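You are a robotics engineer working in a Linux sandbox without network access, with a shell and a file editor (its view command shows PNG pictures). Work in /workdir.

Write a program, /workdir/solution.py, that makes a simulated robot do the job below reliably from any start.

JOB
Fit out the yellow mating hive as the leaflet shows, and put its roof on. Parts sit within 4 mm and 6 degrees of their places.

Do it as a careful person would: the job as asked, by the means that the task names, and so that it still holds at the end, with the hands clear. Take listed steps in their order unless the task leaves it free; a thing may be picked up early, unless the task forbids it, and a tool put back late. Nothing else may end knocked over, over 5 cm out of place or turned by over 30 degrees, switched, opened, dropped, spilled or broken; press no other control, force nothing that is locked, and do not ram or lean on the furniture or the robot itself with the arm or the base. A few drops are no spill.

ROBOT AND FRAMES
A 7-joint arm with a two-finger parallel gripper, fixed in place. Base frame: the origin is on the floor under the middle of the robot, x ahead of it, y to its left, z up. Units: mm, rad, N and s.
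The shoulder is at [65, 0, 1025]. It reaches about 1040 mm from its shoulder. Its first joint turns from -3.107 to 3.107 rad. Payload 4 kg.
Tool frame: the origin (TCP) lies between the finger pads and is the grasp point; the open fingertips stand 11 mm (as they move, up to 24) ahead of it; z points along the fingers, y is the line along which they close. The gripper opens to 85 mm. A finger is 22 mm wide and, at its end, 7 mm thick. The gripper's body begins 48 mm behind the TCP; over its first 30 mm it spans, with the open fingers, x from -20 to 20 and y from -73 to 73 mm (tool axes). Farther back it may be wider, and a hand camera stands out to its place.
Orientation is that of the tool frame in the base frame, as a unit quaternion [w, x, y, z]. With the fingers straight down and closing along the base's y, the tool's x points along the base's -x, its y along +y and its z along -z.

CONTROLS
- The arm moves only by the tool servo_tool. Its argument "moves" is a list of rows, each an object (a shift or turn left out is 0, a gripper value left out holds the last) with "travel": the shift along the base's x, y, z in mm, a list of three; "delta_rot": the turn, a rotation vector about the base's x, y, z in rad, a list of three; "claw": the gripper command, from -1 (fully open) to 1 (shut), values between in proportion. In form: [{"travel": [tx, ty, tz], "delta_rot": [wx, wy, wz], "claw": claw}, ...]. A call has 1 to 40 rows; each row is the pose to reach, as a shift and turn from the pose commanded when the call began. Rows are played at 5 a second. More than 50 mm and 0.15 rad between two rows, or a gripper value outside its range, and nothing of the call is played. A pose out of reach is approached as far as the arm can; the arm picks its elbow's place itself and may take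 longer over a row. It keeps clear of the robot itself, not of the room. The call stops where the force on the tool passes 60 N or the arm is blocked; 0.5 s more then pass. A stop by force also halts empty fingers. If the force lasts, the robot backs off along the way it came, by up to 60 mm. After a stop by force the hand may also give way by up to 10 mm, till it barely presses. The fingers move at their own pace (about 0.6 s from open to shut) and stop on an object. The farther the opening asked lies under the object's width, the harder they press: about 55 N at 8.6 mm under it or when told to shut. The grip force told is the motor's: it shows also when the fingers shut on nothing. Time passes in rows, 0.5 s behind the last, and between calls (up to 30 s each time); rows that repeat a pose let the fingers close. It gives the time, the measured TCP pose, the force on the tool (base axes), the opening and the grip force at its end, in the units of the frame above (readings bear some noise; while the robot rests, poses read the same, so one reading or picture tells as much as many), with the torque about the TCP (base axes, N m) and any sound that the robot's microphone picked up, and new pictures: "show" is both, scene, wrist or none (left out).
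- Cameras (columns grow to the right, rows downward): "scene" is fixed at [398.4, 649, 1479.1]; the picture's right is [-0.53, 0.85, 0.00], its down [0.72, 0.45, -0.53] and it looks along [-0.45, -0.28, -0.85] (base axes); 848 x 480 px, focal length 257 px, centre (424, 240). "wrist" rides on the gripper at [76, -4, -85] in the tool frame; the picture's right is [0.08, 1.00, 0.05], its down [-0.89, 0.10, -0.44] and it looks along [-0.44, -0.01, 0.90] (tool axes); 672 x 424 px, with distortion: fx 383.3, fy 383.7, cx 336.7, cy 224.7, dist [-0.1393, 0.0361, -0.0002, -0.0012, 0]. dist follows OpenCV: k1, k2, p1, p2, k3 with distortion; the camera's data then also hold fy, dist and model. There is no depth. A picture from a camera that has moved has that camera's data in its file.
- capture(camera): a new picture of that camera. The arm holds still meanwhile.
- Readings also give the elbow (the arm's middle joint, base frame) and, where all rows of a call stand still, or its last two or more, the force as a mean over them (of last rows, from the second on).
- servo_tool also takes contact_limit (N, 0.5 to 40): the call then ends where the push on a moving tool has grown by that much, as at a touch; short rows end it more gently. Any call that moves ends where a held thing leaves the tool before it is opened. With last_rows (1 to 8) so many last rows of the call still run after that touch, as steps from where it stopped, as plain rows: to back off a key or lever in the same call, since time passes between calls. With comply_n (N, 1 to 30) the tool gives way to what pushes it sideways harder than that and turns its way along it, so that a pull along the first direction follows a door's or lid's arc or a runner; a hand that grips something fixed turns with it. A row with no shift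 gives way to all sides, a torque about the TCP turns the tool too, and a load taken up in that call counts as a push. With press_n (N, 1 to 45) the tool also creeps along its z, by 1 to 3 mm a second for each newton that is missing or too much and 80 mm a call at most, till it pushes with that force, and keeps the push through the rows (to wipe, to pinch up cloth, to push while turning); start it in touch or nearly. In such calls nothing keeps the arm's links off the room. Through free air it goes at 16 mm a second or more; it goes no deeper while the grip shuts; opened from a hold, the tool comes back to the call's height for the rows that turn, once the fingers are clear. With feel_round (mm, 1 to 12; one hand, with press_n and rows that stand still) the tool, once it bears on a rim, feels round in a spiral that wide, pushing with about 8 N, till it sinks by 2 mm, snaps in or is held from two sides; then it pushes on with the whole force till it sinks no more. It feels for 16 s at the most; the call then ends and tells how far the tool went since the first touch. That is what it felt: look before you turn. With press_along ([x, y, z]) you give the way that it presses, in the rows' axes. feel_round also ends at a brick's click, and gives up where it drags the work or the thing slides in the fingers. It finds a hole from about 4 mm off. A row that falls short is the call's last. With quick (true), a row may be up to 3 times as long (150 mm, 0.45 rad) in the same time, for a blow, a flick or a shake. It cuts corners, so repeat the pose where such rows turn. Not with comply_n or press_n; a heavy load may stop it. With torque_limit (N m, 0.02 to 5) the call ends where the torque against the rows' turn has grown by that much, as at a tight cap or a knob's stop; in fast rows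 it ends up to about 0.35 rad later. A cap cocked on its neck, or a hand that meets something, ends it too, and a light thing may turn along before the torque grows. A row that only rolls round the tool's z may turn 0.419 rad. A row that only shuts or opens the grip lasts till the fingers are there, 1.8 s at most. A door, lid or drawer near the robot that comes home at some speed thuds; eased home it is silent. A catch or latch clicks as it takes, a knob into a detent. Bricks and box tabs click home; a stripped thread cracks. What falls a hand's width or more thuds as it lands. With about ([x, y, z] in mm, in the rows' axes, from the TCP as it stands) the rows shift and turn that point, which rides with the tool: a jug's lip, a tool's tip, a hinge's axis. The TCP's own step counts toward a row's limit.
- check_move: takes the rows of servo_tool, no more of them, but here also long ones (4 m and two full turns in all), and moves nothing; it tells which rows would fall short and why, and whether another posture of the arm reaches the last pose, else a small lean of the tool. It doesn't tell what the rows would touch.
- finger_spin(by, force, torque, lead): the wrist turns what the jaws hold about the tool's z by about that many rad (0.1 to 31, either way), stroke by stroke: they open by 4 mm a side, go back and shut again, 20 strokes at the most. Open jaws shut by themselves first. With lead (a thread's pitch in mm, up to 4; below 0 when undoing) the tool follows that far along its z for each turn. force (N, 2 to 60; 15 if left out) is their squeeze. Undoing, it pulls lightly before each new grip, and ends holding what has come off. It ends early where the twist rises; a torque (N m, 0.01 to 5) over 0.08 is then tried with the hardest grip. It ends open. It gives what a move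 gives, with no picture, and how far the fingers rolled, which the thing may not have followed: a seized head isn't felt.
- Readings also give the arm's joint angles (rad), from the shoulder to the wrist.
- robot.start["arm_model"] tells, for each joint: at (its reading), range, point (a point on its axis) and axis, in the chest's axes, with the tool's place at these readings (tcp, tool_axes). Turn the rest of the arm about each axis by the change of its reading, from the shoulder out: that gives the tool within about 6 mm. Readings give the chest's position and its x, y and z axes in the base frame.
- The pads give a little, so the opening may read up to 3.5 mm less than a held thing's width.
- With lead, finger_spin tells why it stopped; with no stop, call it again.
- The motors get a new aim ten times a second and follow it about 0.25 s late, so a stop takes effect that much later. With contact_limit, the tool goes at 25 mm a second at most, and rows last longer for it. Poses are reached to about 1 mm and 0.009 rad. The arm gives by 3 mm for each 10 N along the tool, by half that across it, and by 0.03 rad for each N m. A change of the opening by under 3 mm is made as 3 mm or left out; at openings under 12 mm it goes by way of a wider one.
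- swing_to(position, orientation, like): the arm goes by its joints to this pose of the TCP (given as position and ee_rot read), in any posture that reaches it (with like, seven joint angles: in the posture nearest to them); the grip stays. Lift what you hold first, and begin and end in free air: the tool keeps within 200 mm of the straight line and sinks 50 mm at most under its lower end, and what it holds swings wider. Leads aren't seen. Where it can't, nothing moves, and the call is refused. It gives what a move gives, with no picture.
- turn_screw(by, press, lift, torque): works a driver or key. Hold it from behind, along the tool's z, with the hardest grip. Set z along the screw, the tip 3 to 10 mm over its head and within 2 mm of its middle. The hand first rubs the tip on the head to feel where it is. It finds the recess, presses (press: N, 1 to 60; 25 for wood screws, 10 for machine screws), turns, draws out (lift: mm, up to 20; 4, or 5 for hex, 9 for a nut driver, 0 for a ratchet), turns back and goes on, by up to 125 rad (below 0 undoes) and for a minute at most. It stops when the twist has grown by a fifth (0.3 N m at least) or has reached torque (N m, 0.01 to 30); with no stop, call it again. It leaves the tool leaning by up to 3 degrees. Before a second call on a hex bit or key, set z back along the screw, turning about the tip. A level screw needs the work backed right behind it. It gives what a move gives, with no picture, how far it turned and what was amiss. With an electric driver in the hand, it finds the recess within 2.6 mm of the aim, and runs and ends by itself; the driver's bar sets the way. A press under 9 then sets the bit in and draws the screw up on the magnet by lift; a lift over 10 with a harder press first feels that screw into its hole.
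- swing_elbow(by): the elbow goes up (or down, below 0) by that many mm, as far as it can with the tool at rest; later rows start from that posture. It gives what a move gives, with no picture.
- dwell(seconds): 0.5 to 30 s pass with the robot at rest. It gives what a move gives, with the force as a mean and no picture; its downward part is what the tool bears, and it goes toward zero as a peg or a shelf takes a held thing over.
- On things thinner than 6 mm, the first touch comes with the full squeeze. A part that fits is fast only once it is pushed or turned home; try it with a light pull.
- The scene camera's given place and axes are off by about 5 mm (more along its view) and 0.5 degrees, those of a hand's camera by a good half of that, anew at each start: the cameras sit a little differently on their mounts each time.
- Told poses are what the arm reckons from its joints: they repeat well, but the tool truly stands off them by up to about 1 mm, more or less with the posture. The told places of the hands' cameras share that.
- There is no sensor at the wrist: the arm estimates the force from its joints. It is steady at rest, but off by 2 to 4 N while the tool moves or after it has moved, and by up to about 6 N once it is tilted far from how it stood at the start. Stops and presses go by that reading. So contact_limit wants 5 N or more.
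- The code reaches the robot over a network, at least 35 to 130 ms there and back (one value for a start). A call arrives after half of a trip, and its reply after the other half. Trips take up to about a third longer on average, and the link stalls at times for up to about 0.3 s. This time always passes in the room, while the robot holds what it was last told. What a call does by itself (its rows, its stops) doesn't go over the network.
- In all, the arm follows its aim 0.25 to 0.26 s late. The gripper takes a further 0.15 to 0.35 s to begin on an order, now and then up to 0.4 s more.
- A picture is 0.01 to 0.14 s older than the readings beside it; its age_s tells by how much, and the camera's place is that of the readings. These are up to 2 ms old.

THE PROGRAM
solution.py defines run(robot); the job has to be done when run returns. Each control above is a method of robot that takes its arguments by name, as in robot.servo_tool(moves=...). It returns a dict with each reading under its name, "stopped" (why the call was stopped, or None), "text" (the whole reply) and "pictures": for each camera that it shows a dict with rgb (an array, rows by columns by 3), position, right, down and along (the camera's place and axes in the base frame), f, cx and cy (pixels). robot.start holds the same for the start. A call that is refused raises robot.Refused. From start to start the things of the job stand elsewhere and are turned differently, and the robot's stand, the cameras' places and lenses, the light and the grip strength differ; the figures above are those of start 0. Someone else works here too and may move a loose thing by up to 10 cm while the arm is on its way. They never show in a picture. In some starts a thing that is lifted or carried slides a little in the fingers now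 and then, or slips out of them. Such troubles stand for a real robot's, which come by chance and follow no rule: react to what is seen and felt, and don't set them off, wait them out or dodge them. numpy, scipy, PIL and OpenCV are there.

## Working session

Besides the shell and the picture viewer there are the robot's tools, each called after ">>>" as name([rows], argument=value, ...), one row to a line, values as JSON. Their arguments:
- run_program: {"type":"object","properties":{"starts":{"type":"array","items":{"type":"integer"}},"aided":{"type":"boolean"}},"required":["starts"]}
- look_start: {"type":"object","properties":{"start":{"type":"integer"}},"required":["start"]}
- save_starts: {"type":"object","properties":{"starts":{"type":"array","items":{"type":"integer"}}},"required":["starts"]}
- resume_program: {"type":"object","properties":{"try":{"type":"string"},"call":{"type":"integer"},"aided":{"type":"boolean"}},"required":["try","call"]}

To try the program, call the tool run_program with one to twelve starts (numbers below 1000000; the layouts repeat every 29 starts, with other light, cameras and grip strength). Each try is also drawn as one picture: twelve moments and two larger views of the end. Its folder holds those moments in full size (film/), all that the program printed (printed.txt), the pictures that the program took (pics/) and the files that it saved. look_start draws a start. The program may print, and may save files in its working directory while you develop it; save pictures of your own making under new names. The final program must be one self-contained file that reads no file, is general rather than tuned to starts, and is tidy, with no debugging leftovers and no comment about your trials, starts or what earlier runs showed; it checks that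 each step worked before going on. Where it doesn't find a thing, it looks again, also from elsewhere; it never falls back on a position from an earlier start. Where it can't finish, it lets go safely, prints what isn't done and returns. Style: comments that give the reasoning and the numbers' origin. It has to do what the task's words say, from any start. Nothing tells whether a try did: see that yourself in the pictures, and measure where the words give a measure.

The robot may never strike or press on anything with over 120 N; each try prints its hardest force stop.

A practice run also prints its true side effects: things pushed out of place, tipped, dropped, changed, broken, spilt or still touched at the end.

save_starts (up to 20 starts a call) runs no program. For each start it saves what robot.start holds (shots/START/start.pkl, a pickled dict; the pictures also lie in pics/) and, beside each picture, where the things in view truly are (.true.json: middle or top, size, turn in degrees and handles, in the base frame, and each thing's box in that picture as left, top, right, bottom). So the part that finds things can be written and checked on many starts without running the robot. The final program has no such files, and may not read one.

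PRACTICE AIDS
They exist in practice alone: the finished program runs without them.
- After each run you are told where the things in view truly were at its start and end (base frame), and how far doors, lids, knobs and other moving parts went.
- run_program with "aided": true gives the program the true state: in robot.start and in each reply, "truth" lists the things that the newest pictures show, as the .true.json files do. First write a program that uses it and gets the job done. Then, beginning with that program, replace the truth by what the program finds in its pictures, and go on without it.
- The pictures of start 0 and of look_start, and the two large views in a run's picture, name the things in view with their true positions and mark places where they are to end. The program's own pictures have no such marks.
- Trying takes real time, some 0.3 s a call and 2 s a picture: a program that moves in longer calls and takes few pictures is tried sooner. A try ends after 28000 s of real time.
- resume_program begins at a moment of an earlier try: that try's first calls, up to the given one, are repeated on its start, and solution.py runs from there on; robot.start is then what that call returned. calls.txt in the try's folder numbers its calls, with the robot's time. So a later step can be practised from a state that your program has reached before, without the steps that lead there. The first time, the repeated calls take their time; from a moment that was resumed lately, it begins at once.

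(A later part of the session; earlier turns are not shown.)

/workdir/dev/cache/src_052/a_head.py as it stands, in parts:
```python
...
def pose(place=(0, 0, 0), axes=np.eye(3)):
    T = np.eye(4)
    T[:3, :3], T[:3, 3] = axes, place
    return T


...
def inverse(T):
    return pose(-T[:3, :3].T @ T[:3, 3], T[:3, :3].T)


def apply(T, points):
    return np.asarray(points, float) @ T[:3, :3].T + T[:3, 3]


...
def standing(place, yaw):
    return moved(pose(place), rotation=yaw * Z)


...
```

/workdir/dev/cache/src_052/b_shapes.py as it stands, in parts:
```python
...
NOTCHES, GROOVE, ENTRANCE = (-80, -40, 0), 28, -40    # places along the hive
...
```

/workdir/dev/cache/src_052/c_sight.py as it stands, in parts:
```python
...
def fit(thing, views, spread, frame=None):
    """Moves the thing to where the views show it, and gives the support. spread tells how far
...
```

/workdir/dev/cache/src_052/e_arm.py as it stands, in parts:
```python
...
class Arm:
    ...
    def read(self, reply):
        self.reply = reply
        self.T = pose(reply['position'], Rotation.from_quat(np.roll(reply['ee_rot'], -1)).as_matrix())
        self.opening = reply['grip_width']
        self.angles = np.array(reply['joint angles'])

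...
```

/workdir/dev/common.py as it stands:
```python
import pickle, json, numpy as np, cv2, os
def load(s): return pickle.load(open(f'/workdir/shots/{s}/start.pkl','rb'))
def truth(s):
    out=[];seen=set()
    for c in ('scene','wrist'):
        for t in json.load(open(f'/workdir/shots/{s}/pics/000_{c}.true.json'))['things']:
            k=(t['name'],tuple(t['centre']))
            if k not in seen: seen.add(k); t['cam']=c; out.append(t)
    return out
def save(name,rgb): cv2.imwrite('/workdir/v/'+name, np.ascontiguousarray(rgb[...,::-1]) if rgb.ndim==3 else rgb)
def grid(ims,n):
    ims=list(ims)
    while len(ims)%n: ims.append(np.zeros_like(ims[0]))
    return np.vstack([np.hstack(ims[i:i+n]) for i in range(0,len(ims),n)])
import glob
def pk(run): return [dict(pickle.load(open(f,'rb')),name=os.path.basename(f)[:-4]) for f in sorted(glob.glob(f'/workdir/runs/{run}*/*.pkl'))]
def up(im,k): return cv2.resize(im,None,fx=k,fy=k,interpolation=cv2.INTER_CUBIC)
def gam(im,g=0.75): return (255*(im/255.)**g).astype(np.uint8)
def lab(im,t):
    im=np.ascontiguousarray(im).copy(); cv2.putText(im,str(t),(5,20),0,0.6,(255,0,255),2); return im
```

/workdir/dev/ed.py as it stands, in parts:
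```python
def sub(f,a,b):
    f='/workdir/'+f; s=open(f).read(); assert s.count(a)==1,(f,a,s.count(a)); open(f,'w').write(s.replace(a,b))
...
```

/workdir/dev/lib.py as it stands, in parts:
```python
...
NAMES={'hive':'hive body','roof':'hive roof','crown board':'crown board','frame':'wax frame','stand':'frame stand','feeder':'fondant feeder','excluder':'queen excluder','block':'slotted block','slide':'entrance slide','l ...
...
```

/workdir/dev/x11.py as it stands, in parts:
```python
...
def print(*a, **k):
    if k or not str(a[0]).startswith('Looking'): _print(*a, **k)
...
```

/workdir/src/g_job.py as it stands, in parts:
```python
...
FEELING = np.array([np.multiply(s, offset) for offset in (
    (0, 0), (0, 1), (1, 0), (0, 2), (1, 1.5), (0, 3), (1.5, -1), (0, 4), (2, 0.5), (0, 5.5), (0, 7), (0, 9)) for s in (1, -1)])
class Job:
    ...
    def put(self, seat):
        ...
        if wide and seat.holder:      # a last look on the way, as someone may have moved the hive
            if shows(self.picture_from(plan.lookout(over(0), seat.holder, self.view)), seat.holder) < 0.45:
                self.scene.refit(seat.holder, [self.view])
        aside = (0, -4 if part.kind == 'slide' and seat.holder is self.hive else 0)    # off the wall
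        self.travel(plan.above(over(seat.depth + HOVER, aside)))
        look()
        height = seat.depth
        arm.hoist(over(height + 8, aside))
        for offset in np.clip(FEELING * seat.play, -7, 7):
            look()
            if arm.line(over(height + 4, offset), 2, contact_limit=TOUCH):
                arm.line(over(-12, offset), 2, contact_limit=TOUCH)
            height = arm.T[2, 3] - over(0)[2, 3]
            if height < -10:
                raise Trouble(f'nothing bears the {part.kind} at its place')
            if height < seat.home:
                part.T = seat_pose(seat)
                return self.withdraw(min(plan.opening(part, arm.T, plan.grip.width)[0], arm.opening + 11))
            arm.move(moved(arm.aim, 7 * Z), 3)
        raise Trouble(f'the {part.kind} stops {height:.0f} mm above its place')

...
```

>>> run_program(starts=[129,130,131,132,133,134,135,136,137,138,139,140], aided=true)

```text
start 129: the program ran to its end; ended at 951 s after 408 calls; force stops 0; side effects: none; picture: runs/052_start129/film.png
truly, at the start (base frame, mm): hive body middle [358.0, 344.0, 795.0], turned 6.0 degrees; wax frame middle [222.0, 592.0, 802.0], turned 119.0 degrees; wax frame middle [248.0, 545.0, 802.0], turned 119.0 degrees; wax frame middle [274.0, 499.0, 802.0], turned 119.0 degrees; queen excluder middle [125.0, 637.0, 791.0], turned -48.0 degrees; entrance slide middle [46.0, 699.0, 742.0], turned 115.0 degrees; fondant feeder middle [647.0, -106.0, 783.0], turned -53.0 degrees; crown board middle [506.0, 74.0, 748.0], turned -53.0 degrees; hive roof middle [728.0, 194.0, 764.0], turned -95.0 degrees; frame stand middle [248.0, 545.0, 789.0], turned -61.0 degrees; slotted block middle [94.0, 610.0, 752.0],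 turned -48.0 degrees
truly, at the end (base frame, mm): hive body middle [358.0, 344.0, 795.0], turned 6.0 degrees; entrance slide middle [327.0, 276.0, 788.0], turned 7.0 degrees; hive roof middle [356.0, 360.0, 863.0], turned 6.0 degrees; frame stand middle [248.0, 545.0, 789.0], turned -61.0 degrees; mating hive leaflet middle [645.0, 568.0, 862.0], turned -45.0 degrees
Looking again, as the part has slipped out of the fingers.
Looking again, as the crown board does not show where it was expected.
The hive is fitted out and has its roof on.

start 130: the program ran to its end; ended at 801 s after 353 calls; force stops 0; side effects: none; picture: runs/052_start130/film.png
truly, at the start (base frame, mm): hive body middle [345.0, 444.0, 789.0], turned -139.0 degrees; wax frame middle [121.0, 570.0, 797.0], turned 125.0 degrees; wax frame middle [153.0, 526.0, 797.0], turned 125.0 degrees; wax frame middle [184.0, 481.0, 797.0], turned 125.0 degrees; queen excluder middle [139.0, 769.0, 786.0], turned -58.0 degrees; entrance slide middle [240.0, 679.0, 735.0], turned -98.0 degrees; fondant feeder middle [680.0, -22.0, 778.0], turned 79.0 degrees; crown board middle [399.0, 134.0, 741.0], turned -46.0 degrees; hive roof middle [580.0, 228.0, 758.0], turned -48.0 degrees; frame stand middle [153.0, 526.0, 783.0], turned -55.0 degrees; mating hive leaflet middle [605.0, 607.0, 860.0], turned -38.0 degrees
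truly, at the end (base frame, mm): hive body middle [344.0, 445.0, 789.0], turned -139.0 degrees; entrance slide middle [330.0, 521.0, 783.0], turned -139.0 degrees; hive roof middle [354.0, 434.0, 860.0], turned 41.0 degrees; frame stand middle [153.0, 526.0, 783.0], turned -55.0 degrees; mating hive leaflet middle [605.0, 607.0, 860.0], turned -38.0 degrees
The hive is fitted out and has its roof on.

start 131: the program ran to its end; ended at 686 s after 310 calls; force stops 0; side effects: none; picture: runs/052_start131/film.png
truly, at the start (base frame, mm): hive body middle [452.0, 398.0, 785.0], turned -44.0 degrees; wax frame middle [183.0, 462.0, 793.0], turned 136.0 degrees; wax frame middle [220.0, 427.0, 793.0], turned 136.0 degrees; wax frame middle [257.0, 391.0, 793.0], turned 136.0 degrees; queen excluder middle [136.0, 680.0, 782.0], turned -36.0 degrees; entrance slide middle [93.0, 720.0, 737.0], turned -79.0 degrees; fondant feeder middle [714.0, -117.0, 774.0], turned 13.0 degrees; crown board middle [447.0, 57.0, 740.0], turned -36.0 degrees; hive roof middle [643.0, 129.0, 756.0], turned 119.0 degrees
truly, at the end (base frame, mm): hive body middle [452.0, 398.0, 785.0], turned -44.0 degrees; entrance slide middle [381.0, 380.0, 779.0], turned -44.0 degrees; hive roof middle [461.0, 409.0, 851.0], turned 136.0 degrees; frame stand middle [220.0, 427.0, 780.0], turned -44.0 degrees; mating hive leaflet middle [709.0, 461.0, 860.0], turned -49.0 degrees
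The hive is fitted out and has its roof on.

start 132: the program ran to its end; ended at 730 s after 316 calls; force stops 0; side effects: none; picture: runs/052_start132/film.png
truly, at the start (base frame, mm): hive body middle [470.0, 468.0, 801.0], turned -37.0 degrees; wax frame middle [205.0, 593.0, 808.0], turned 100.0 degrees; wax frame middle [214.0, 542.0, 808.0], turned 100.0 degrees; wax frame middle [223.0, 491.0, 808.0], turned 100.0 degrees; queen excluder middle [14.0, 620.0, 797.0], turned -41.0 degrees; entrance slide middle [294.0, 422.0, 749.0], turned -47.0 degrees; fondant feeder middle [742.0, 153.0, 789.0], turned 114.0 degrees; crown board middle [512.0, 123.0, 755.0], turned -28.0 degrees; hive roof middle [618.0, 324.0, 771.0], turned -133.0 degrees
truly, at the end (base frame, mm): hive body middle [469.0, 470.0, 801.0], turned -37.0 degrees; entrance slide middle [402.0, 443.0, 795.0], turned -37.0 degrees; hive roof middle [478.0, 481.0, 867.0], turned -37.0 degrees; frame stand middle [214.0, 542.0, 795.0], turned -80.0 degrees; mating hive leaflet middle [515.0, 697.0, 871.0], turned -41.0 degrees
The hive is fitted out and has its roof on.

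start 133: the program ran to its end; ended at 722 s after 321 calls; force stops 0; side effects: none; picture: runs/052_start133/film.png
truly, at the start (base frame, mm): hive body middle [280.0, 417.0, 801.0], turned 81.0 degrees; wax frame middle [58.0, 604.0, 808.0], turned 152.0 degrees; wax frame middle [103.0, 580.0, 808.0], turned 152.0 degrees; wax frame middle [148.0, 556.0, 808.0], turned 152.0 degrees; queen excluder middle [5.0, 731.0, 797.0], turned -40.0 degrees; entrance slide middle [-201.0, 573.0, 750.0], turned 48.0 degrees; fondant feeder middle [620.0, 141.0, 789.0], turned 61.0 degrees; crown board middle [455.0, 204.0, 756.0], turned -40.0 degrees; hive roof middle [566.0, 336.0, 771.0], turned 148.0 degrees
truly, at the end (base frame, mm): hive body middle [280.0, 417.0, 801.0], turned 81.0 degrees; entrance slide middle [334.0, 372.0, 795.0], turned 81.0 degrees; hive roof middle [266.0, 420.0, 866.0], turned -99.0 degrees; frame stand middle [103.0, 580.0, 795.0], turned -28.0 degrees; mating hive leaflet middle [405.0, 740.0, 871.0], turned -49.0 degrees
The hive is fitted out and has its roof on.

start 134: the program ran to its end; ended at 780 s after 355 calls; force stops 0; side effects: none; picture: runs/052_start134/film.png
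truly, at the start (base frame, mm): hive body middle [493.0, 405.0, 796.0], turned 152.0 degrees; wax frame middle [211.0, 497.0, 804.0], turned -43.0 degrees; wax frame middle [249.0, 462.0, 804.0], turned 137.0 degrees; wax frame middle [286.0, 426.0, 804.0], turned 137.0 degrees; queen excluder middle [174.0, 708.0, 793.0], turned -58.0 degrees; entrance slide middle [112.0, 720.0, 756.0], turned -45.0 degrees; fondant feeder middle [570.0, 46.0, 785.0], turned -108.0 degrees; crown board middle [420.0, 200.0, 751.0], turned 137.0 degrees; hive roof middle [699.0, 164.0, 767.0], turned -47.0 degrees; frame stand middle [249.0, 462.0, 791.0], turned -43.0 degrees; slotted block middle [140.0, 688.0, 755.0], turned -58.0 degrees; mating hive leaflet middle [568.0, 699.0, 873.0], turned -45.0 degrees
truly, at the end (base frame, mm): hive body middle [494.0, 405.0, 796.0], turned 152.0 degrees; entrance slide middle [556.0, 442.0, 790.0], turned 152.0 degrees; hive roof middle [488.0, 392.0, 862.0], turned 152.0 degrees; frame stand middle [249.0, 462.0, 791.0], turned -43.0 degrees; mating hive leaflet middle [568.0, 699.0, 873.0], turned -45.0 degrees
The hive is fitted out and has its roof on.

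start 135: the program ran to its end; ended at 729 s after 330 calls; force stops 0; side effects: none; picture: runs/052_start135/film.png
truly, at the start (base frame, mm): hive body middle [538.0, 95.0, 794.0], turned -88.0 degrees; wax frame middle [453.0, 381.0, 802.0], turned 88.0 degrees; wax frame middle [451.0, 329.0, 802.0], turned 88.0 degrees; wax frame middle [449.0, 276.0, 802.0], turned 88.0 degrees; queen excluder middle [477.0, 541.0, 791.0], turned -78.0 degrees; entrance slide middle [609.0, 305.0, 742.0], turned -161.0 degrees; fondant feeder middle [500.0, -348.0, 783.0], turned 19.0 degrees; crown board middle [424.0, -120.0, 748.0], turned -69.0 degrees; hive roof middle [698.0, -182.0, 764.0], turned -125.0 degrees; frame stand middle [451.0, 329.0, 788.0], turned -92.0 degrees; slotted block middle [437.0, 534.0, 752.0], turned -78.0 degrees
truly, at the end (base frame, mm): hive body middle [539.0, 95.0, 794.0], turned -89.0 degrees; entrance slide middle [475.0, 132.0, 788.0], turned -89.0 degrees; hive roof middle [554.0, 96.0, 861.0], turned -88.0 degrees; frame stand middle [451.0, 329.0, 788.0], turned -92.0 degrees; mating hive leaflet middle [781.0, 215.0, 866.0], turned -95.0 degrees
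The hive is fitted out and has its roof on.

start 136: the program ran to its end; ended at 759 s after 344 calls; force stops 0; side effects: none; picture: runs/052_start136/film.png
truly, at the start (base frame, mm): hive body middle [387.0, 421.0, 807.0], turned 132.0 degrees; wax frame middle [97.0, 467.0, 815.0], turned 139.0 degrees; wax frame middle [138.0, 431.0, 815.0], turned -40.0 degrees; wax frame middle [179.0, 395.0, 815.0], turned 139.0 degrees; queen excluder middle [65.0, 597.0, 803.0], turned -70.0 degrees; entrance slide middle [175.0, 643.0, 753.0], turned 157.0 degrees; fondant feeder middle [741.0, 152.0, 795.0], turned -90.0 degrees; crown board middle [523.0, 66.0, 759.0], turned -43.0 degrees; hive roof middle [632.0, 292.0, 776.0], turned -127.0 degrees; frame stand middle [138.0, 431.0, 801.0], turned -41.0 degrees; slotted block middle [25.0, 583.0, 763.0], turned -70.0 degrees
truly, at the end (base frame, mm): hive body middle [388.0, 420.0, 807.0], turned 132.0 degrees; entrance slide middle [464.0, 434.0, 800.0], turned 132.0 degrees; hive roof middle [378.0, 410.0, 876.0], turned 132.0 degrees; frame stand middle [138.0, 431.0, 801.0], turned -41.0 degrees; mating hive leaflet middle [646.0, 598.0, 881.0], turned -43.0 degrees; slotted block middle [25.0, 584.0, 763.0], turned -70.0 degrees
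Looking again, as the part has slipped out of the fingers.
The hive is fitted out and has its roof on.

start 137: the program ran to its end; ended at 742 s after 340 calls; force stops 0; side effects: none; picture: runs/052_start137/film.png
truly, at the start (base frame, mm): hive body middle [406.0, 349.0, 792.0], turned -122.0 degrees; wax frame middle [171.0, 618.0, 800.0], turned 109.0 degrees; wax frame middle [189.0, 566.0, 800.0], turned 109.0 degrees; wax frame middle [207.0, 515.0, 800.0], turned 109.0 degrees; queen excluder middle [188.0, 777.0, 789.0], turned -45.0 degrees; entrance slide middle [141.0, 846.0, 739.0], turned -10.0 degrees; fondant feeder middle [598.0, -141.0, 781.0], turned 156.0 degrees; crown board middle [482.0, 82.0, 745.0], turned 127.0 degrees; hive roof middle [672.0, 178.0, 761.0], turned -68.0 degrees
truly, at the end (base frame, mm): hive body middle [406.0, 350.0, 792.0], turned -121.0 degrees; entrance slide middle [371.0, 417.0, 786.0], turned -121.0 degrees; hive roof middle [420.0, 343.0, 862.0], turned 59.0 degrees; frame stand middle [189.0, 566.0, 786.0], turned -71.0 degrees; mating hive leaflet middle [537.0, 628.0, 876.0], turned -54.0 degrees
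The hive is fitted out and has its roof on.

start 138: the program ran to its end; ended at 810 s after 366 calls; force stops 0; side effects: none; picture: runs/052_start138/film.png
truly, at the start (base frame, mm): hive body middle [462.0, 326.0, 795.0], turned 4.0 degrees; wax frame middle [161.0, 403.0, 802.0], turned 133.0 degrees; wax frame middle [196.0, 365.0, 802.0], turned 133.0 degrees; wax frame middle [232.0, 327.0, 802.0], turned 133.0 degrees; queen excluder middle [230.0, 579.0, 791.0], turned -76.0 degrees; entrance slide middle [313.0, 473.0, 743.0], turned 131.0 degrees; fondant feeder middle [715.0, -197.0, 783.0], turned -36.0 degrees; crown board middle [491.0, -45.0, 749.0], turned -50.0 degrees; hive roof middle [659.0, 50.0, 765.0], turned -51.0 degrees; mating hive leaflet middle [707.0, 468.0, 868.0], turned -55.0 degrees; frame stand middle [196.0, 365.0, 789.0], turned -47.0 degrees
truly, at the end (base frame, mm): hive body middle [461.0, 326.0, 795.0], turned 4.0 degrees; entrance slide middle [427.0, 261.0, 789.0], turned 4.0 degrees; hive roof middle [460.0, 340.0, 862.0], turned 4.0 degrees; mating hive leaflet middle [707.0, 468.0, 868.0], turned -55.0 degrees; frame stand middle [196.0, 365.0, 789.0], turned -47.0 degrees
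Looking again, as the feeder does not show where it was expected.
The hive is fitted out and has its roof on.

start 139: the program ran to its end; ended at 903 s after 411 calls; force stops 0; side effects: none; picture: runs/052_start139/film.png
truly, at the start (base frame, mm): hive body middle [451.0, 441.0, 798.0], turned -21.0 degrees; wax frame middle [191.0, 574.0, 806.0], turned 123.0 degrees; wax frame middle [219.0, 531.0, 806.0], turned 123.0 degrees; wax frame middle [247.0, 489.0, 806.0], turned 123.0 degrees; queen excluder middle [125.0, 762.0, 795.0], turned -57.0 degrees; entrance slide middle [306.0, 731.0, 748.0], turned -61.0 degrees; fondant feeder middle [673.0, 23.0, 787.0], turned 60.0 degrees; crown board middle [503.0, 202.0, 753.0], turned -62.0 degrees; hive roof middle [726.0, 265.0, 769.0], turned -37.0 degrees; frame stand middle [219.0, 531.0, 793.0], turned -57.0 degrees; slotted block middle [92.0, 742.0, 758.0], turned -57.0 degrees
truly, at the end (base frame, mm): hive body middle [450.0, 442.0, 798.0], turned -21.0 degrees; entrance slide middle [394.0, 398.0, 793.0], turned -21.0 degrees; hive roof middle [455.0, 454.0, 863.0], turned 159.0 degrees; frame stand middle [219.0, 532.0, 793.0], turned -57.0 degrees; mating hive leaflet middle [754.0, 622.0, 884.0], turned -47.0 degrees
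Looking again, as the part has slipped out of the fingers.
The hive is fitted out and has its roof on.

start 140: the program ran to its end; ended at 1357 s after 626 calls; force stops 0; side effects: none; picture: runs/052_start140/film.png
truly, at the start (base frame, mm): hive body middle [422.0, 496.0, 785.0], turned 149.0 degrees; wax frame middle [77.0, 581.0, 792.0], turned 150.0 degrees; wax frame middle [122.0, 555.0, 792.0], turned 150.0 degrees; wax frame middle [167.0, 529.0, 792.0], turned 150.0 degrees; queen excluder middle [11.0, 658.0, 781.0], turned -32.0 degrees; entrance slide middle [269.0, 417.0, 733.0], turned 92.0 degrees; fondant feeder middle [592.0, 134.0, 773.0], turned -144.0 degrees; crown board middle [440.0, 265.0, 739.0], turned -51.0 degrees; hive roof middle [669.0, 364.0, 755.0], turned -63.0 degrees; frame stand middle [122.0, 555.0, 779.0], turned -30.0 degrees; slotted block middle [-11.0, 625.0, 743.0], turned -32.0 degrees
truly, at the end (base frame, mm): hive body middle [425.0, 501.0, 785.0], turned 149.0 degrees; entrance slide middle [489.0, 534.0, 779.0], turned 149.0 degrees; hive roof middle [418.0, 488.0, 851.0], turned 149.0 degrees; mating hive leaflet middle [528.0, 744.0, 853.0], turned -39.0 degrees; frame stand middle [122.0, 555.0, 779.0], turned -30.0 degrees
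Looking again, as the part has slipped out of the fingers.
Looking again, as the slide does not show where it was expected.
Looking again, as the fingers stopped 14 mm short of the slide.
Looking again, as the part has slipped out of the fingers.
The hive is fitted out and has its roof on.
```

```bash
cd /workdir && sh dev/lg.sh 052 | sed 's/ END real.*//' && cd dev && export OMP_NUM_THREADS=1 && cat > k3.py <<'E'
from lib import *
import re
# true place of every part in the true hive frame, at the inspection that accepted it
for d in sorted(sum((glob.glob('/workdir/runs/%s_start*'%r) for r in sys.argv[1:]),[])):
    F=pickle.load(open(d+'/fits.pickle','rb')); txt=open(d+'/log.txt').read(); out=[]
    want=[(GROOVE,0,58.5),(68,0,56),(-80,0,66),(-40,0,66),(0,0,66),(-40,-80.05,52),(0,0,119.5),(0,0,128.5)]
    for w,blk in zip(want,txt.split('INSTALL ')[1:]):
        if 'FAILED' in blk: break
        kind=blk.split(' cpu')[0]; f=F[int(re.findall(r'fit(\d+) '+kind,blk)[-1])]
        h=[o for o in f['truth'] if o['name']=='hive body'][0]; k=h['size'][0]/224
        H=standing(h['centre'],np.radians(h['yaw']))@pose((0,15*k,-58*k))
        L=[o for o in f['truth'] if o['name']==NAMES[kind]]
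        if not L: out.append('?'); continue
        o=min(L,key=lambda o:np.linalg.norm(apply(inverse(H),o['centre'])-k*np.array(w)))
        out.append('%.1f/%d/%d'%(np.linalg.norm(apply(inverse(H),o['centre'])-k*np.array(w)),abs((o['yaw']-h['yaw']+90)%180-90),o['tilt']))
    print(d[-3:],*out)
E
python k3.py 050 052
```

```text
== 129 |ex >h !!SLIP!! hunt0(.03 o1 T1 e2 T0) hunt1(.05 o1 T5 e1 T0) |fe >h hold(-0,0,-10|-0) 0 |fr >h 5 |fr >h -2 |fr >h -2 |sl >N -0 >b -0 >h -0 |cr >h !!fit60 crown board r.take 0.78(244) 0.82(237) 0.11(184) ERR 40.5,36.4,-0.8/-0.2!! update(crown board True 0.62 moved 55) >h -0 |ro >h hold(0,0,-3|0) 3
== 130 |ex >h 16 |fe >h hold(-0,-0,-3|-0) 0 |fr >h 5 |fr >h -1 |fr >h -0 |sl >b 22 22 22 22 22 22 -0 >h -0 |cr >h hold(-0,-0,-7|0) -0 |ro >h -1
== 131 |ex >h -1 |fe >h -0 |fr >h 5 |fr >h -0 |fr >h 0 |sl >b -0 >h -0 |cr >h -0 |ro >h hold(0,2,-3|-1) hold(-0,-2,-3|1) -0
== 132 |ex >h -2 |fe >h 0 |fr >h 6 |fr >h 0 |fr >h 0 |sl >b 1 >h hold(1,-0,-0|-2) hold(-1,0,1|2) -0 |cr >h 0 |ro >h -1
== 133 |ex >h hold(-2,0,-10|-0) 6 |fe >h hold(0,0,-3|-0) 1 |fr >h 4 |fr >h -1 |fr >h 0 |sl >b 1 >h hold(-2,1,-2|2) hold(-1,-0,-2|2) 1 |cr >h 0 |ro >h -1
== 134 |ex >h 1 |fe >h 1 |fr >h 5 |fr >h -1 |fr >h -1 |sl >N -0 >b 0 >h 0 |cr >h hold(0,0,-5|-0) 0 |ro >h -0
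== 135 |ex >h -0 |fe >h 0 |fr >h 6 |fr >h -0 |fr >h -0 |sl >b 0 >h 0 |cr >h 4 -1 |ro >h -1
== 136 |ex >h hold(-1,-0,-3|0) -1 |fe >h 6 |fr >h 5 |fr >h -1 |fr >h -1 |sl >b(51+30) -0 >h 0 |cr >h !!SLIP!! hunt0( o8 T0 e0 T0) >h hold(-0,0,-3|-0) 1 |ro >h hold(-0,-0,-10|0) -1
== 137 |ex >h 6 |fe >h hold(-0,-0,-3|-0) 0 |fr >h 6 |fr >h -0 |fr >h 0 |sl >b 22 22 22 22 22 22 1 >h -1 |cr >h 0 |ro >h 0
== 138 |ex >h 0 |fe >h !!fit9 feeder r.take 0.71(257) 0.68(232) 0.03(284) ERR 93.8,-7.2,0.8/1.2!! update(feeder True 0.69 moved 95) >h hold(1,0,-6|0) 0 |fr >h 5 |fr >h -0 |fr >h -0 >h hold(-4,-0,1|1) hold(-7,0,-2|-4) 88 hold(9,-0,1|2) 2 |sl >b hold(4,0,-4|1) -1 >h hold(-1,0,-5|-2) -0 |cr >h 0 |ro >h -0
== 139 |ex >h 1 |fe >h hold(1,-0,-6|-0) -0 |fr >h !!SLIP!! hunt0(.04 o14 T9 e3 T15) >h 5 |fr >h -0 |fr >h -0 |sl >b -0 >h hold(-0,-0,-3|1) 31 32 32 32 32 32 32 -1 >h -1 |cr >h -0 |ro >h hold(1,-0,-5|-0) -1
== 140 |ex >h hold(-1,0,-10|0) 1 |fe >h 0 |fr >h 4 |fr >h -2 |fr >h 6 |sl >N -1 >b !!SLIP!! hunt0(.11 o129 T90 e2 T90) hunt1(.17 o1 T90 e1 T90) >N -1 >b !!fit53 slide r.take 0.74(85) 0.69(76) 0.04(74) ERR 20.0,-21.9,-0.1/0.0!! update(slide True 0.74 moved 29) >b 0 >h !!the fingers stopped 14 mm short of the slide!! hunt2(.03 o1 T2 e1 T2) hunt3(.02 o0 T2 e1 T2) >h hold(0,-0,-5|-0) -1 |cr >h !!SLIP!! hunt4( o1 T0 e0 T0) >h 5 4 4 4 4 5 4 7 5 hold(-1,0,3|-0) 8 hold(1,-0,-3|0) 8 7 7 4 5 9 8 9 2 |ro >h -0Traceback (most recent call last):
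  File "/workdir/dev/k3.py", line 4, in <module>
    for d in sorted(sum((glob.glob('/workdir/runs/%s_start*'%r) for r in sys.argv[1:]),[])):
                                                                         ^^^
NameError: name 'sys' is not defined. Did you forget to import 'sys'?
```

```bash
cd /workdir/dev && export OMP_NUM_THREADS=1 && sed -i 's/^import re/import re,sys/' k3.py && python k3.py 050 052; awk '/hunt4/{f=1} f' ../runs/052_start140/log.txt | grep -E "fit|height|choose|update|seen" | head -24 | cut -c1-150
```

```text
117 0.6/0/0 1.5/0/0 1.0/0/0 1.1/0/0 1.1/1/0 1.8/0/2 0.6/0/0 0.5/1/0
118 1.2/1/0 0.8/1/0 0.9/1/0 0.8/0/0 1.2/1/0 1.2/0/1 1.0/0/0 2.0/0/0
119 0.7/0/0 1.0/0/0 2.1/0/0 1.3/1/0 0.7/0/0 2.1/1/2 0.5/0/0 1.2/0/0
120 1.4/0/0 1.7/0/0 0.9/1/0 1.1/0/0 1.3/1/0 1.3/0/0 0.3/0/0 0.7/0/0
121 0.9/0/0 0.3/0/0 1.5/0/0 1.5/0/0 1.0/0/0 1.7/0/2 1.3/0/0 1.2/0/0
122 0.8/0/0 1.0/0/0 1.2/0/0 1.0/0/0 1.1/0/0 428.3/3/90
123 1.4/0/1 0.5/0/0 0.7/0/0 1.3/0/0 0.9/0/0 2.1/0/3 1.0/0/0 0.7/0/0
124 1.1/0/0 0.7/0/0 1.0/0/0 0.7/1/0 0.6/1/0 0.8/0/1 0.7/0/0 0.4/0/0
125 1.2/0/0 1.5/0/0 1.2/0/0 1.4/0/0 1.7/0/0 1.2/0/3 1.3/0/0 1.6/0/0
126 0.8/0/1 0.1/0/0 1.6/0/0 1.0/0/0 0.8/0/0 2.0/0/3 1.0/0/0 1.0/0/0
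127 0.6/0/0 1.1/0/0 0.5/0/0 0.6/0/0 0.7/0/0 0.9/0/2 1.1/0/0 1.2/0/0
128 2.0/0/0 0.7/0/0 1.8/0/0 2.1/0/0 1.5/0/0 0.7/0/1 1.7/1/0 0.7/0/0
129 0.7/0/0 0.6/0/0 0.9/0/0 1.2/0/0 1.0/1/0 1.9/1/3 1.8/0/0 1.7/0/0
130 1.7/0/0 0.4/0/0 0.1/0/0 0.9/0/0 0.3/0/0 1.9/0/3 0.8/0/0 0.9/0/0
131 1.2/0/1 1.4/0/0 1.1/0/0 1.9/0/0 2.0/0/0 2.0/0/2 1.2/0/0 1.2/0/0
132 0.9/0/0 1.3/0/0 1.5/0/0 1.1/0/0 0.7/0/0 1.0/0/3 0.8/0/0 0.6/0/0
133 0.9/0/0 0.9/0/0 1.2/0/0 0.7/0/0 1.2/0/0 1.1/0/0 1.4/0/0 0.9/0/0
134 0.6/0/1 0.5/0/0 0.9/0/0 0.7/0/0 0.9/0/0 0.9/0/1 0.7/0/0 0.8/0/0
135 1.0/0/0 0.7/0/0 0.9/0/0 1.2/0/0 1.6/0/0 1.2/0/3 2.1/0/0 1.1/1/0
136 0.8/0/0 2.0/0/0 1.0/0/0 1.2/0/0 0.9/0/0 2.2/0/3 0.7/0/0 1.1/0/0
137 0.7/0/1 0.3/1/0 2.1/0/0 1.2/0/0 1.4/0/0 0.6/0/2 0.9/1/0 1.7/0/0
138 1.2/1/0 0.6/0/0 1.1/0/0 0.8/0/0 0.6/0/0 0.8/0/0 0.9/0/0 0.2/0/0
139 0.9/0/1 0.7/0/0 0.8/0/0 0.5/0/0 0.5/0/0 1.3/0/1 1.0/0/0 1.0/0/0
140 1.1/0/1 1.6/0/0 1.7/0/0 0.7/0/0 1.3/0/0 1.5/0/1 1.3/0/0 1.0/0/0
  update
  fit74 hive r.inspect [489, 491] 0.62(223) 0.79(234) [0.0 -0.1 0.3 | 0.0 -0.0 0.2] ERR -0.1,0.2,-0.4/0.1 tilt 0
  fit75 crown board r.inspect [489, 491] 0.81(277) 0.85(258) [0.2 0.2 0.0 | -0.1 0.3 -0.1] ERR -0.0,-0.9,0.1/-0.4 tilt 0
  seen crown board [-13.1 21.2 109.2 | -0.3 0.2 154.5] /k [-13.9  22.5 115.9]
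  choose 127+126 [  0.    0.   30.3] lean 0 w 17 True hive
  fit76 crown board r.take [489, 491, 495] 0.81(275) 0.85(256) 0.64(171) [0.0 0.1 0.0 | 0.2 0.0 0.1] ERR 0.1,-0.8,0.2/-0.3 tilt 0
  fit77 crown board c._ [505] 0.46(129) [-0.1 -0.5 0.0 | -0.0 -0.1 -0.0] ERR 0.5,-0.8,-0.3/0.0 tilt 0
  fit78 crown board c._ [507] 0.62(129) [0.3 0.3 -0.0 | -0.0 0.1 -0.1] ERR 0.5,-0.2,5.0/-0.1 tilt 0
  height 5.3 [ 0.  0.]
  fit79 crown board c._ [511] 0.66(130) [0.0 -0.0 -1.1 | -0.1 0.1 0.0] ERR 0.7,-0.0,4.1/-0.1 tilt 1
  height 4.0 [ 0.  0.]
  fit80 crown board c._ [515] 0.65(132) [-0.0 -0.1 -0.1 | -0.0 -0.1 -0.0] ERR 0.6,-1.0,3.8/-0.1 tilt 0
  height 4.2 [ 0.   1.5]
  fit81 crown board c._ [519] 0.67(128) [0.0 -0.6 0.1 | 0.0 -0.0 -0.0] ERR 0.1,-1.4,3.8/-0.1 tilt 0
  height 4.2 [ 0.  -1.5]
  fit82 crown board c._ [523] 0.64(132) [-0.2 1.1 -0.7 | 0.0 0.1 0.0] ERR 0.6,-0.2,3.3/-0.1 tilt 0
  height 3.5 [ 1.5  0. ]
  fit83 crown board c._ [527] 0.69(126) [0.4 -0.1 1.4 | -0.2 -0.1 -0.0] ERR 1.4,-0.5,5.3/-0.0 tilt 0
  height 4.9 [-1.5  0. ]
  fit84 crown board c._ [531] 0.66(126) [-0.2 -0.2 -0.6 | 0.1 0.0 0.0] ERR 1.1,-0.5,4.0/-0.0 tilt 0
  height 4.4 [ 0.  3.]
  fit85 crown board c._ [535] 0.65(134) [-0.6 0.1 -2.1 | 0.0 -0.0 0.1] ERR -0.2,0.6,2.6/0.1 tilt 0
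  height 7.1 [ 0. -3.]
  fit86 crown board c._ [539] 0.66(131) [-0.0 -0.0 -0.1 | -0.0 0.0 0.1] ERR -0.4,0.3,1.6/0.2 tilt 1
```

```bash
cd /workdir && cat > /tmp/e1.py <<'E'
import sys; sys.path.insert(0,'/workdir/dev')
from ed import *
sub('src/g_job.py',"""        for offset in np.clip(FEELING * seat.play, -7, 7):
""","""        # A lid that has slid in the fingers feels just like one on the rim. As it can rest there,
        # it is let go after a few tries, and the look that follows tells which it was.
        offsets = np.clip(FEELING * seat.play, -7, 7)
        for count, offset in enumerate([*offsets[:6], offsets[0]] if wide else offsets):
""")
sub('src/g_job.py',"            if height < seat.home:","            if height < seat.home or wide and count == 6 and height < seat.depth + 10:")
E
python /tmp/e1.py && awk 'length>120{print FILENAME":"FNR": "$0}' src/*.py; ./build.sh clean; python -m pyflakes solution.py 2>&1 | head; python - <<'E'
import ast,re
s=open('/workdir/solution.py').read(); t=ast.parse(s)
names=[n.name for n in ast.walk(t) if isinstance(n,(ast.FunctionDef,ast.ClassDef))]+[x.id for n in t.body if isinstance(n,ast.Assign) for g in n.targets for x in ast.walk(g) if isinstance(x,ast.Name)]+[a.asname or a.name for n in t.body if isinstance(n,(ast.Import,ast.ImportFrom)) for a in n.names]+[n.attr for n in ast.walk(t) if isinstance(n,ast.Attribute) and isinstance(n.ctx,ast.Store)]
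print([n for n in set(names) if len(re.findall(r'\b'+n+r'\b',s))<2])
for f in ast.walk(t):
    if isinstance(f,ast.FunctionDef):
        st={x.id for x in ast.walk(f) if isinstance(x,ast.Name) and isinstance(x.ctx,ast.Store)}|{a.arg for a in f.args.args}; ld={x.id for x in ast.walk(f) if isinstance(x,ast.Name) and isinstance(x.ctx,ast.Load)}
        if st-ld-{'_','self'}: print(f.name,st-ld)
E
grep -n -i -E "truth|open\(|print\(" solution.py
```

```text
src/c_sight.py:265:         return Rotation.from_rotvec(random.choice(quarter_turns.as_rotvec(), count) * (random.random((count, 1)) < share))
src/c_sight.py:271:     places[:, 2] += np.maximum(random.uniform(-RIM, RIM, count), 0) - (turns.inv().apply(Z) @ (shape.corners - centre).T).min(1)
src/d_scene.py:147:         others = [other for other in self.things if other.found and other.kind in MODELS and thing not in (other, other.holder)]
src/d_scene.py:156:         shown, whole = (sum(view.sees(points, view.hand + [twin] + hiding).sum() for view in views) for hiding in (others, []))
src/d_scene.py:191:             twin.gap(other) > -6 for other in self.things if other.found and other.kind in MODELS and other is not thing)
src/d_scene.py:214:             points = apply(plate.T, self.size * np.array([(x, y, z) for z in (height, 97 - height) for y in range(-45, 45)]))
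src/f_plan.py:234:             taking = [self.merit(part, entered(part, here, grip), grip) - 25 * sum(np.allclose(grip.T, T) for T in spare)
src/f_plan.py:354:             return min(self.room(part.at(laid_at(place)), part), self.scene.inset(place) - 40, 90) - 0.2 * abs(far - 620)
src/f_plan.py:374:             poses = [standing(top, spin) @ on_tiptoe(PINCH, lean) for lean in LEANS for spin in np.arange(24) * np.pi / 12]
src/f_plan.py:381:         grips, room = [*grips_of(part.kind, self.scene.size), *self.makeshift_grips(part)], min(self.room(part, part), 0) - 2
src/f_plan.py:385:             way = [pose(top), *waypoints(pose(top), standing(top + length * level(azimuth), yaw), length // 10)] @ pose(-top)
src/f_plan.py:440:         return np.clip(10 - self.gaps(cell, things), 0, [4 if thing.kind == 'slide' else 99 for thing in things] + [99, 99])
src/f_plan.py:469:                 onward = np.linalg.norm(move) * (1 + crowding @ crowding / 8) + move[0]      # the last term steers toward the edge
src/g_job.py:18:     (0, 0), (0, 1), (1, 0), (0, 2), (1, 1.5), (0, 3), (1.5, -1), (0, 4), (2, 0.5), (0, 5.5), (0, 7), (0, 9)) for s in (1, -1)])
src/g_job.py:64:             views.append(self.picture_from(self.plan.sighting(eye, (lean - reach / 900) * outward - Z, bearing - shift)))
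src/g_job.py:275:         seats = [seat for seat in plan.clearings(part) + self.slots(part) if plan.merit(part, seat, plan.grip) > -np.inf]
src/g_job.py:374:         self.install('slide', self.seats(hive, (ENTRANCE, -WALL - GUIDE_GAP / 2, FLOOR), GUIDE_TOP - FLOOR, 18, (1.5, 0.8),
python3.13: No module named pyflakes
[]
1995:                print(f'Looking again, as {met}.')
2011:                print(f'Looking again, as {met}.')
2027:        print('The hive is fitted out and has its roof on.')
2030:        print(f'Not done, as {trouble}. Still to be fitted: {", ".join(ORDER[len(fitted):])}.')
```

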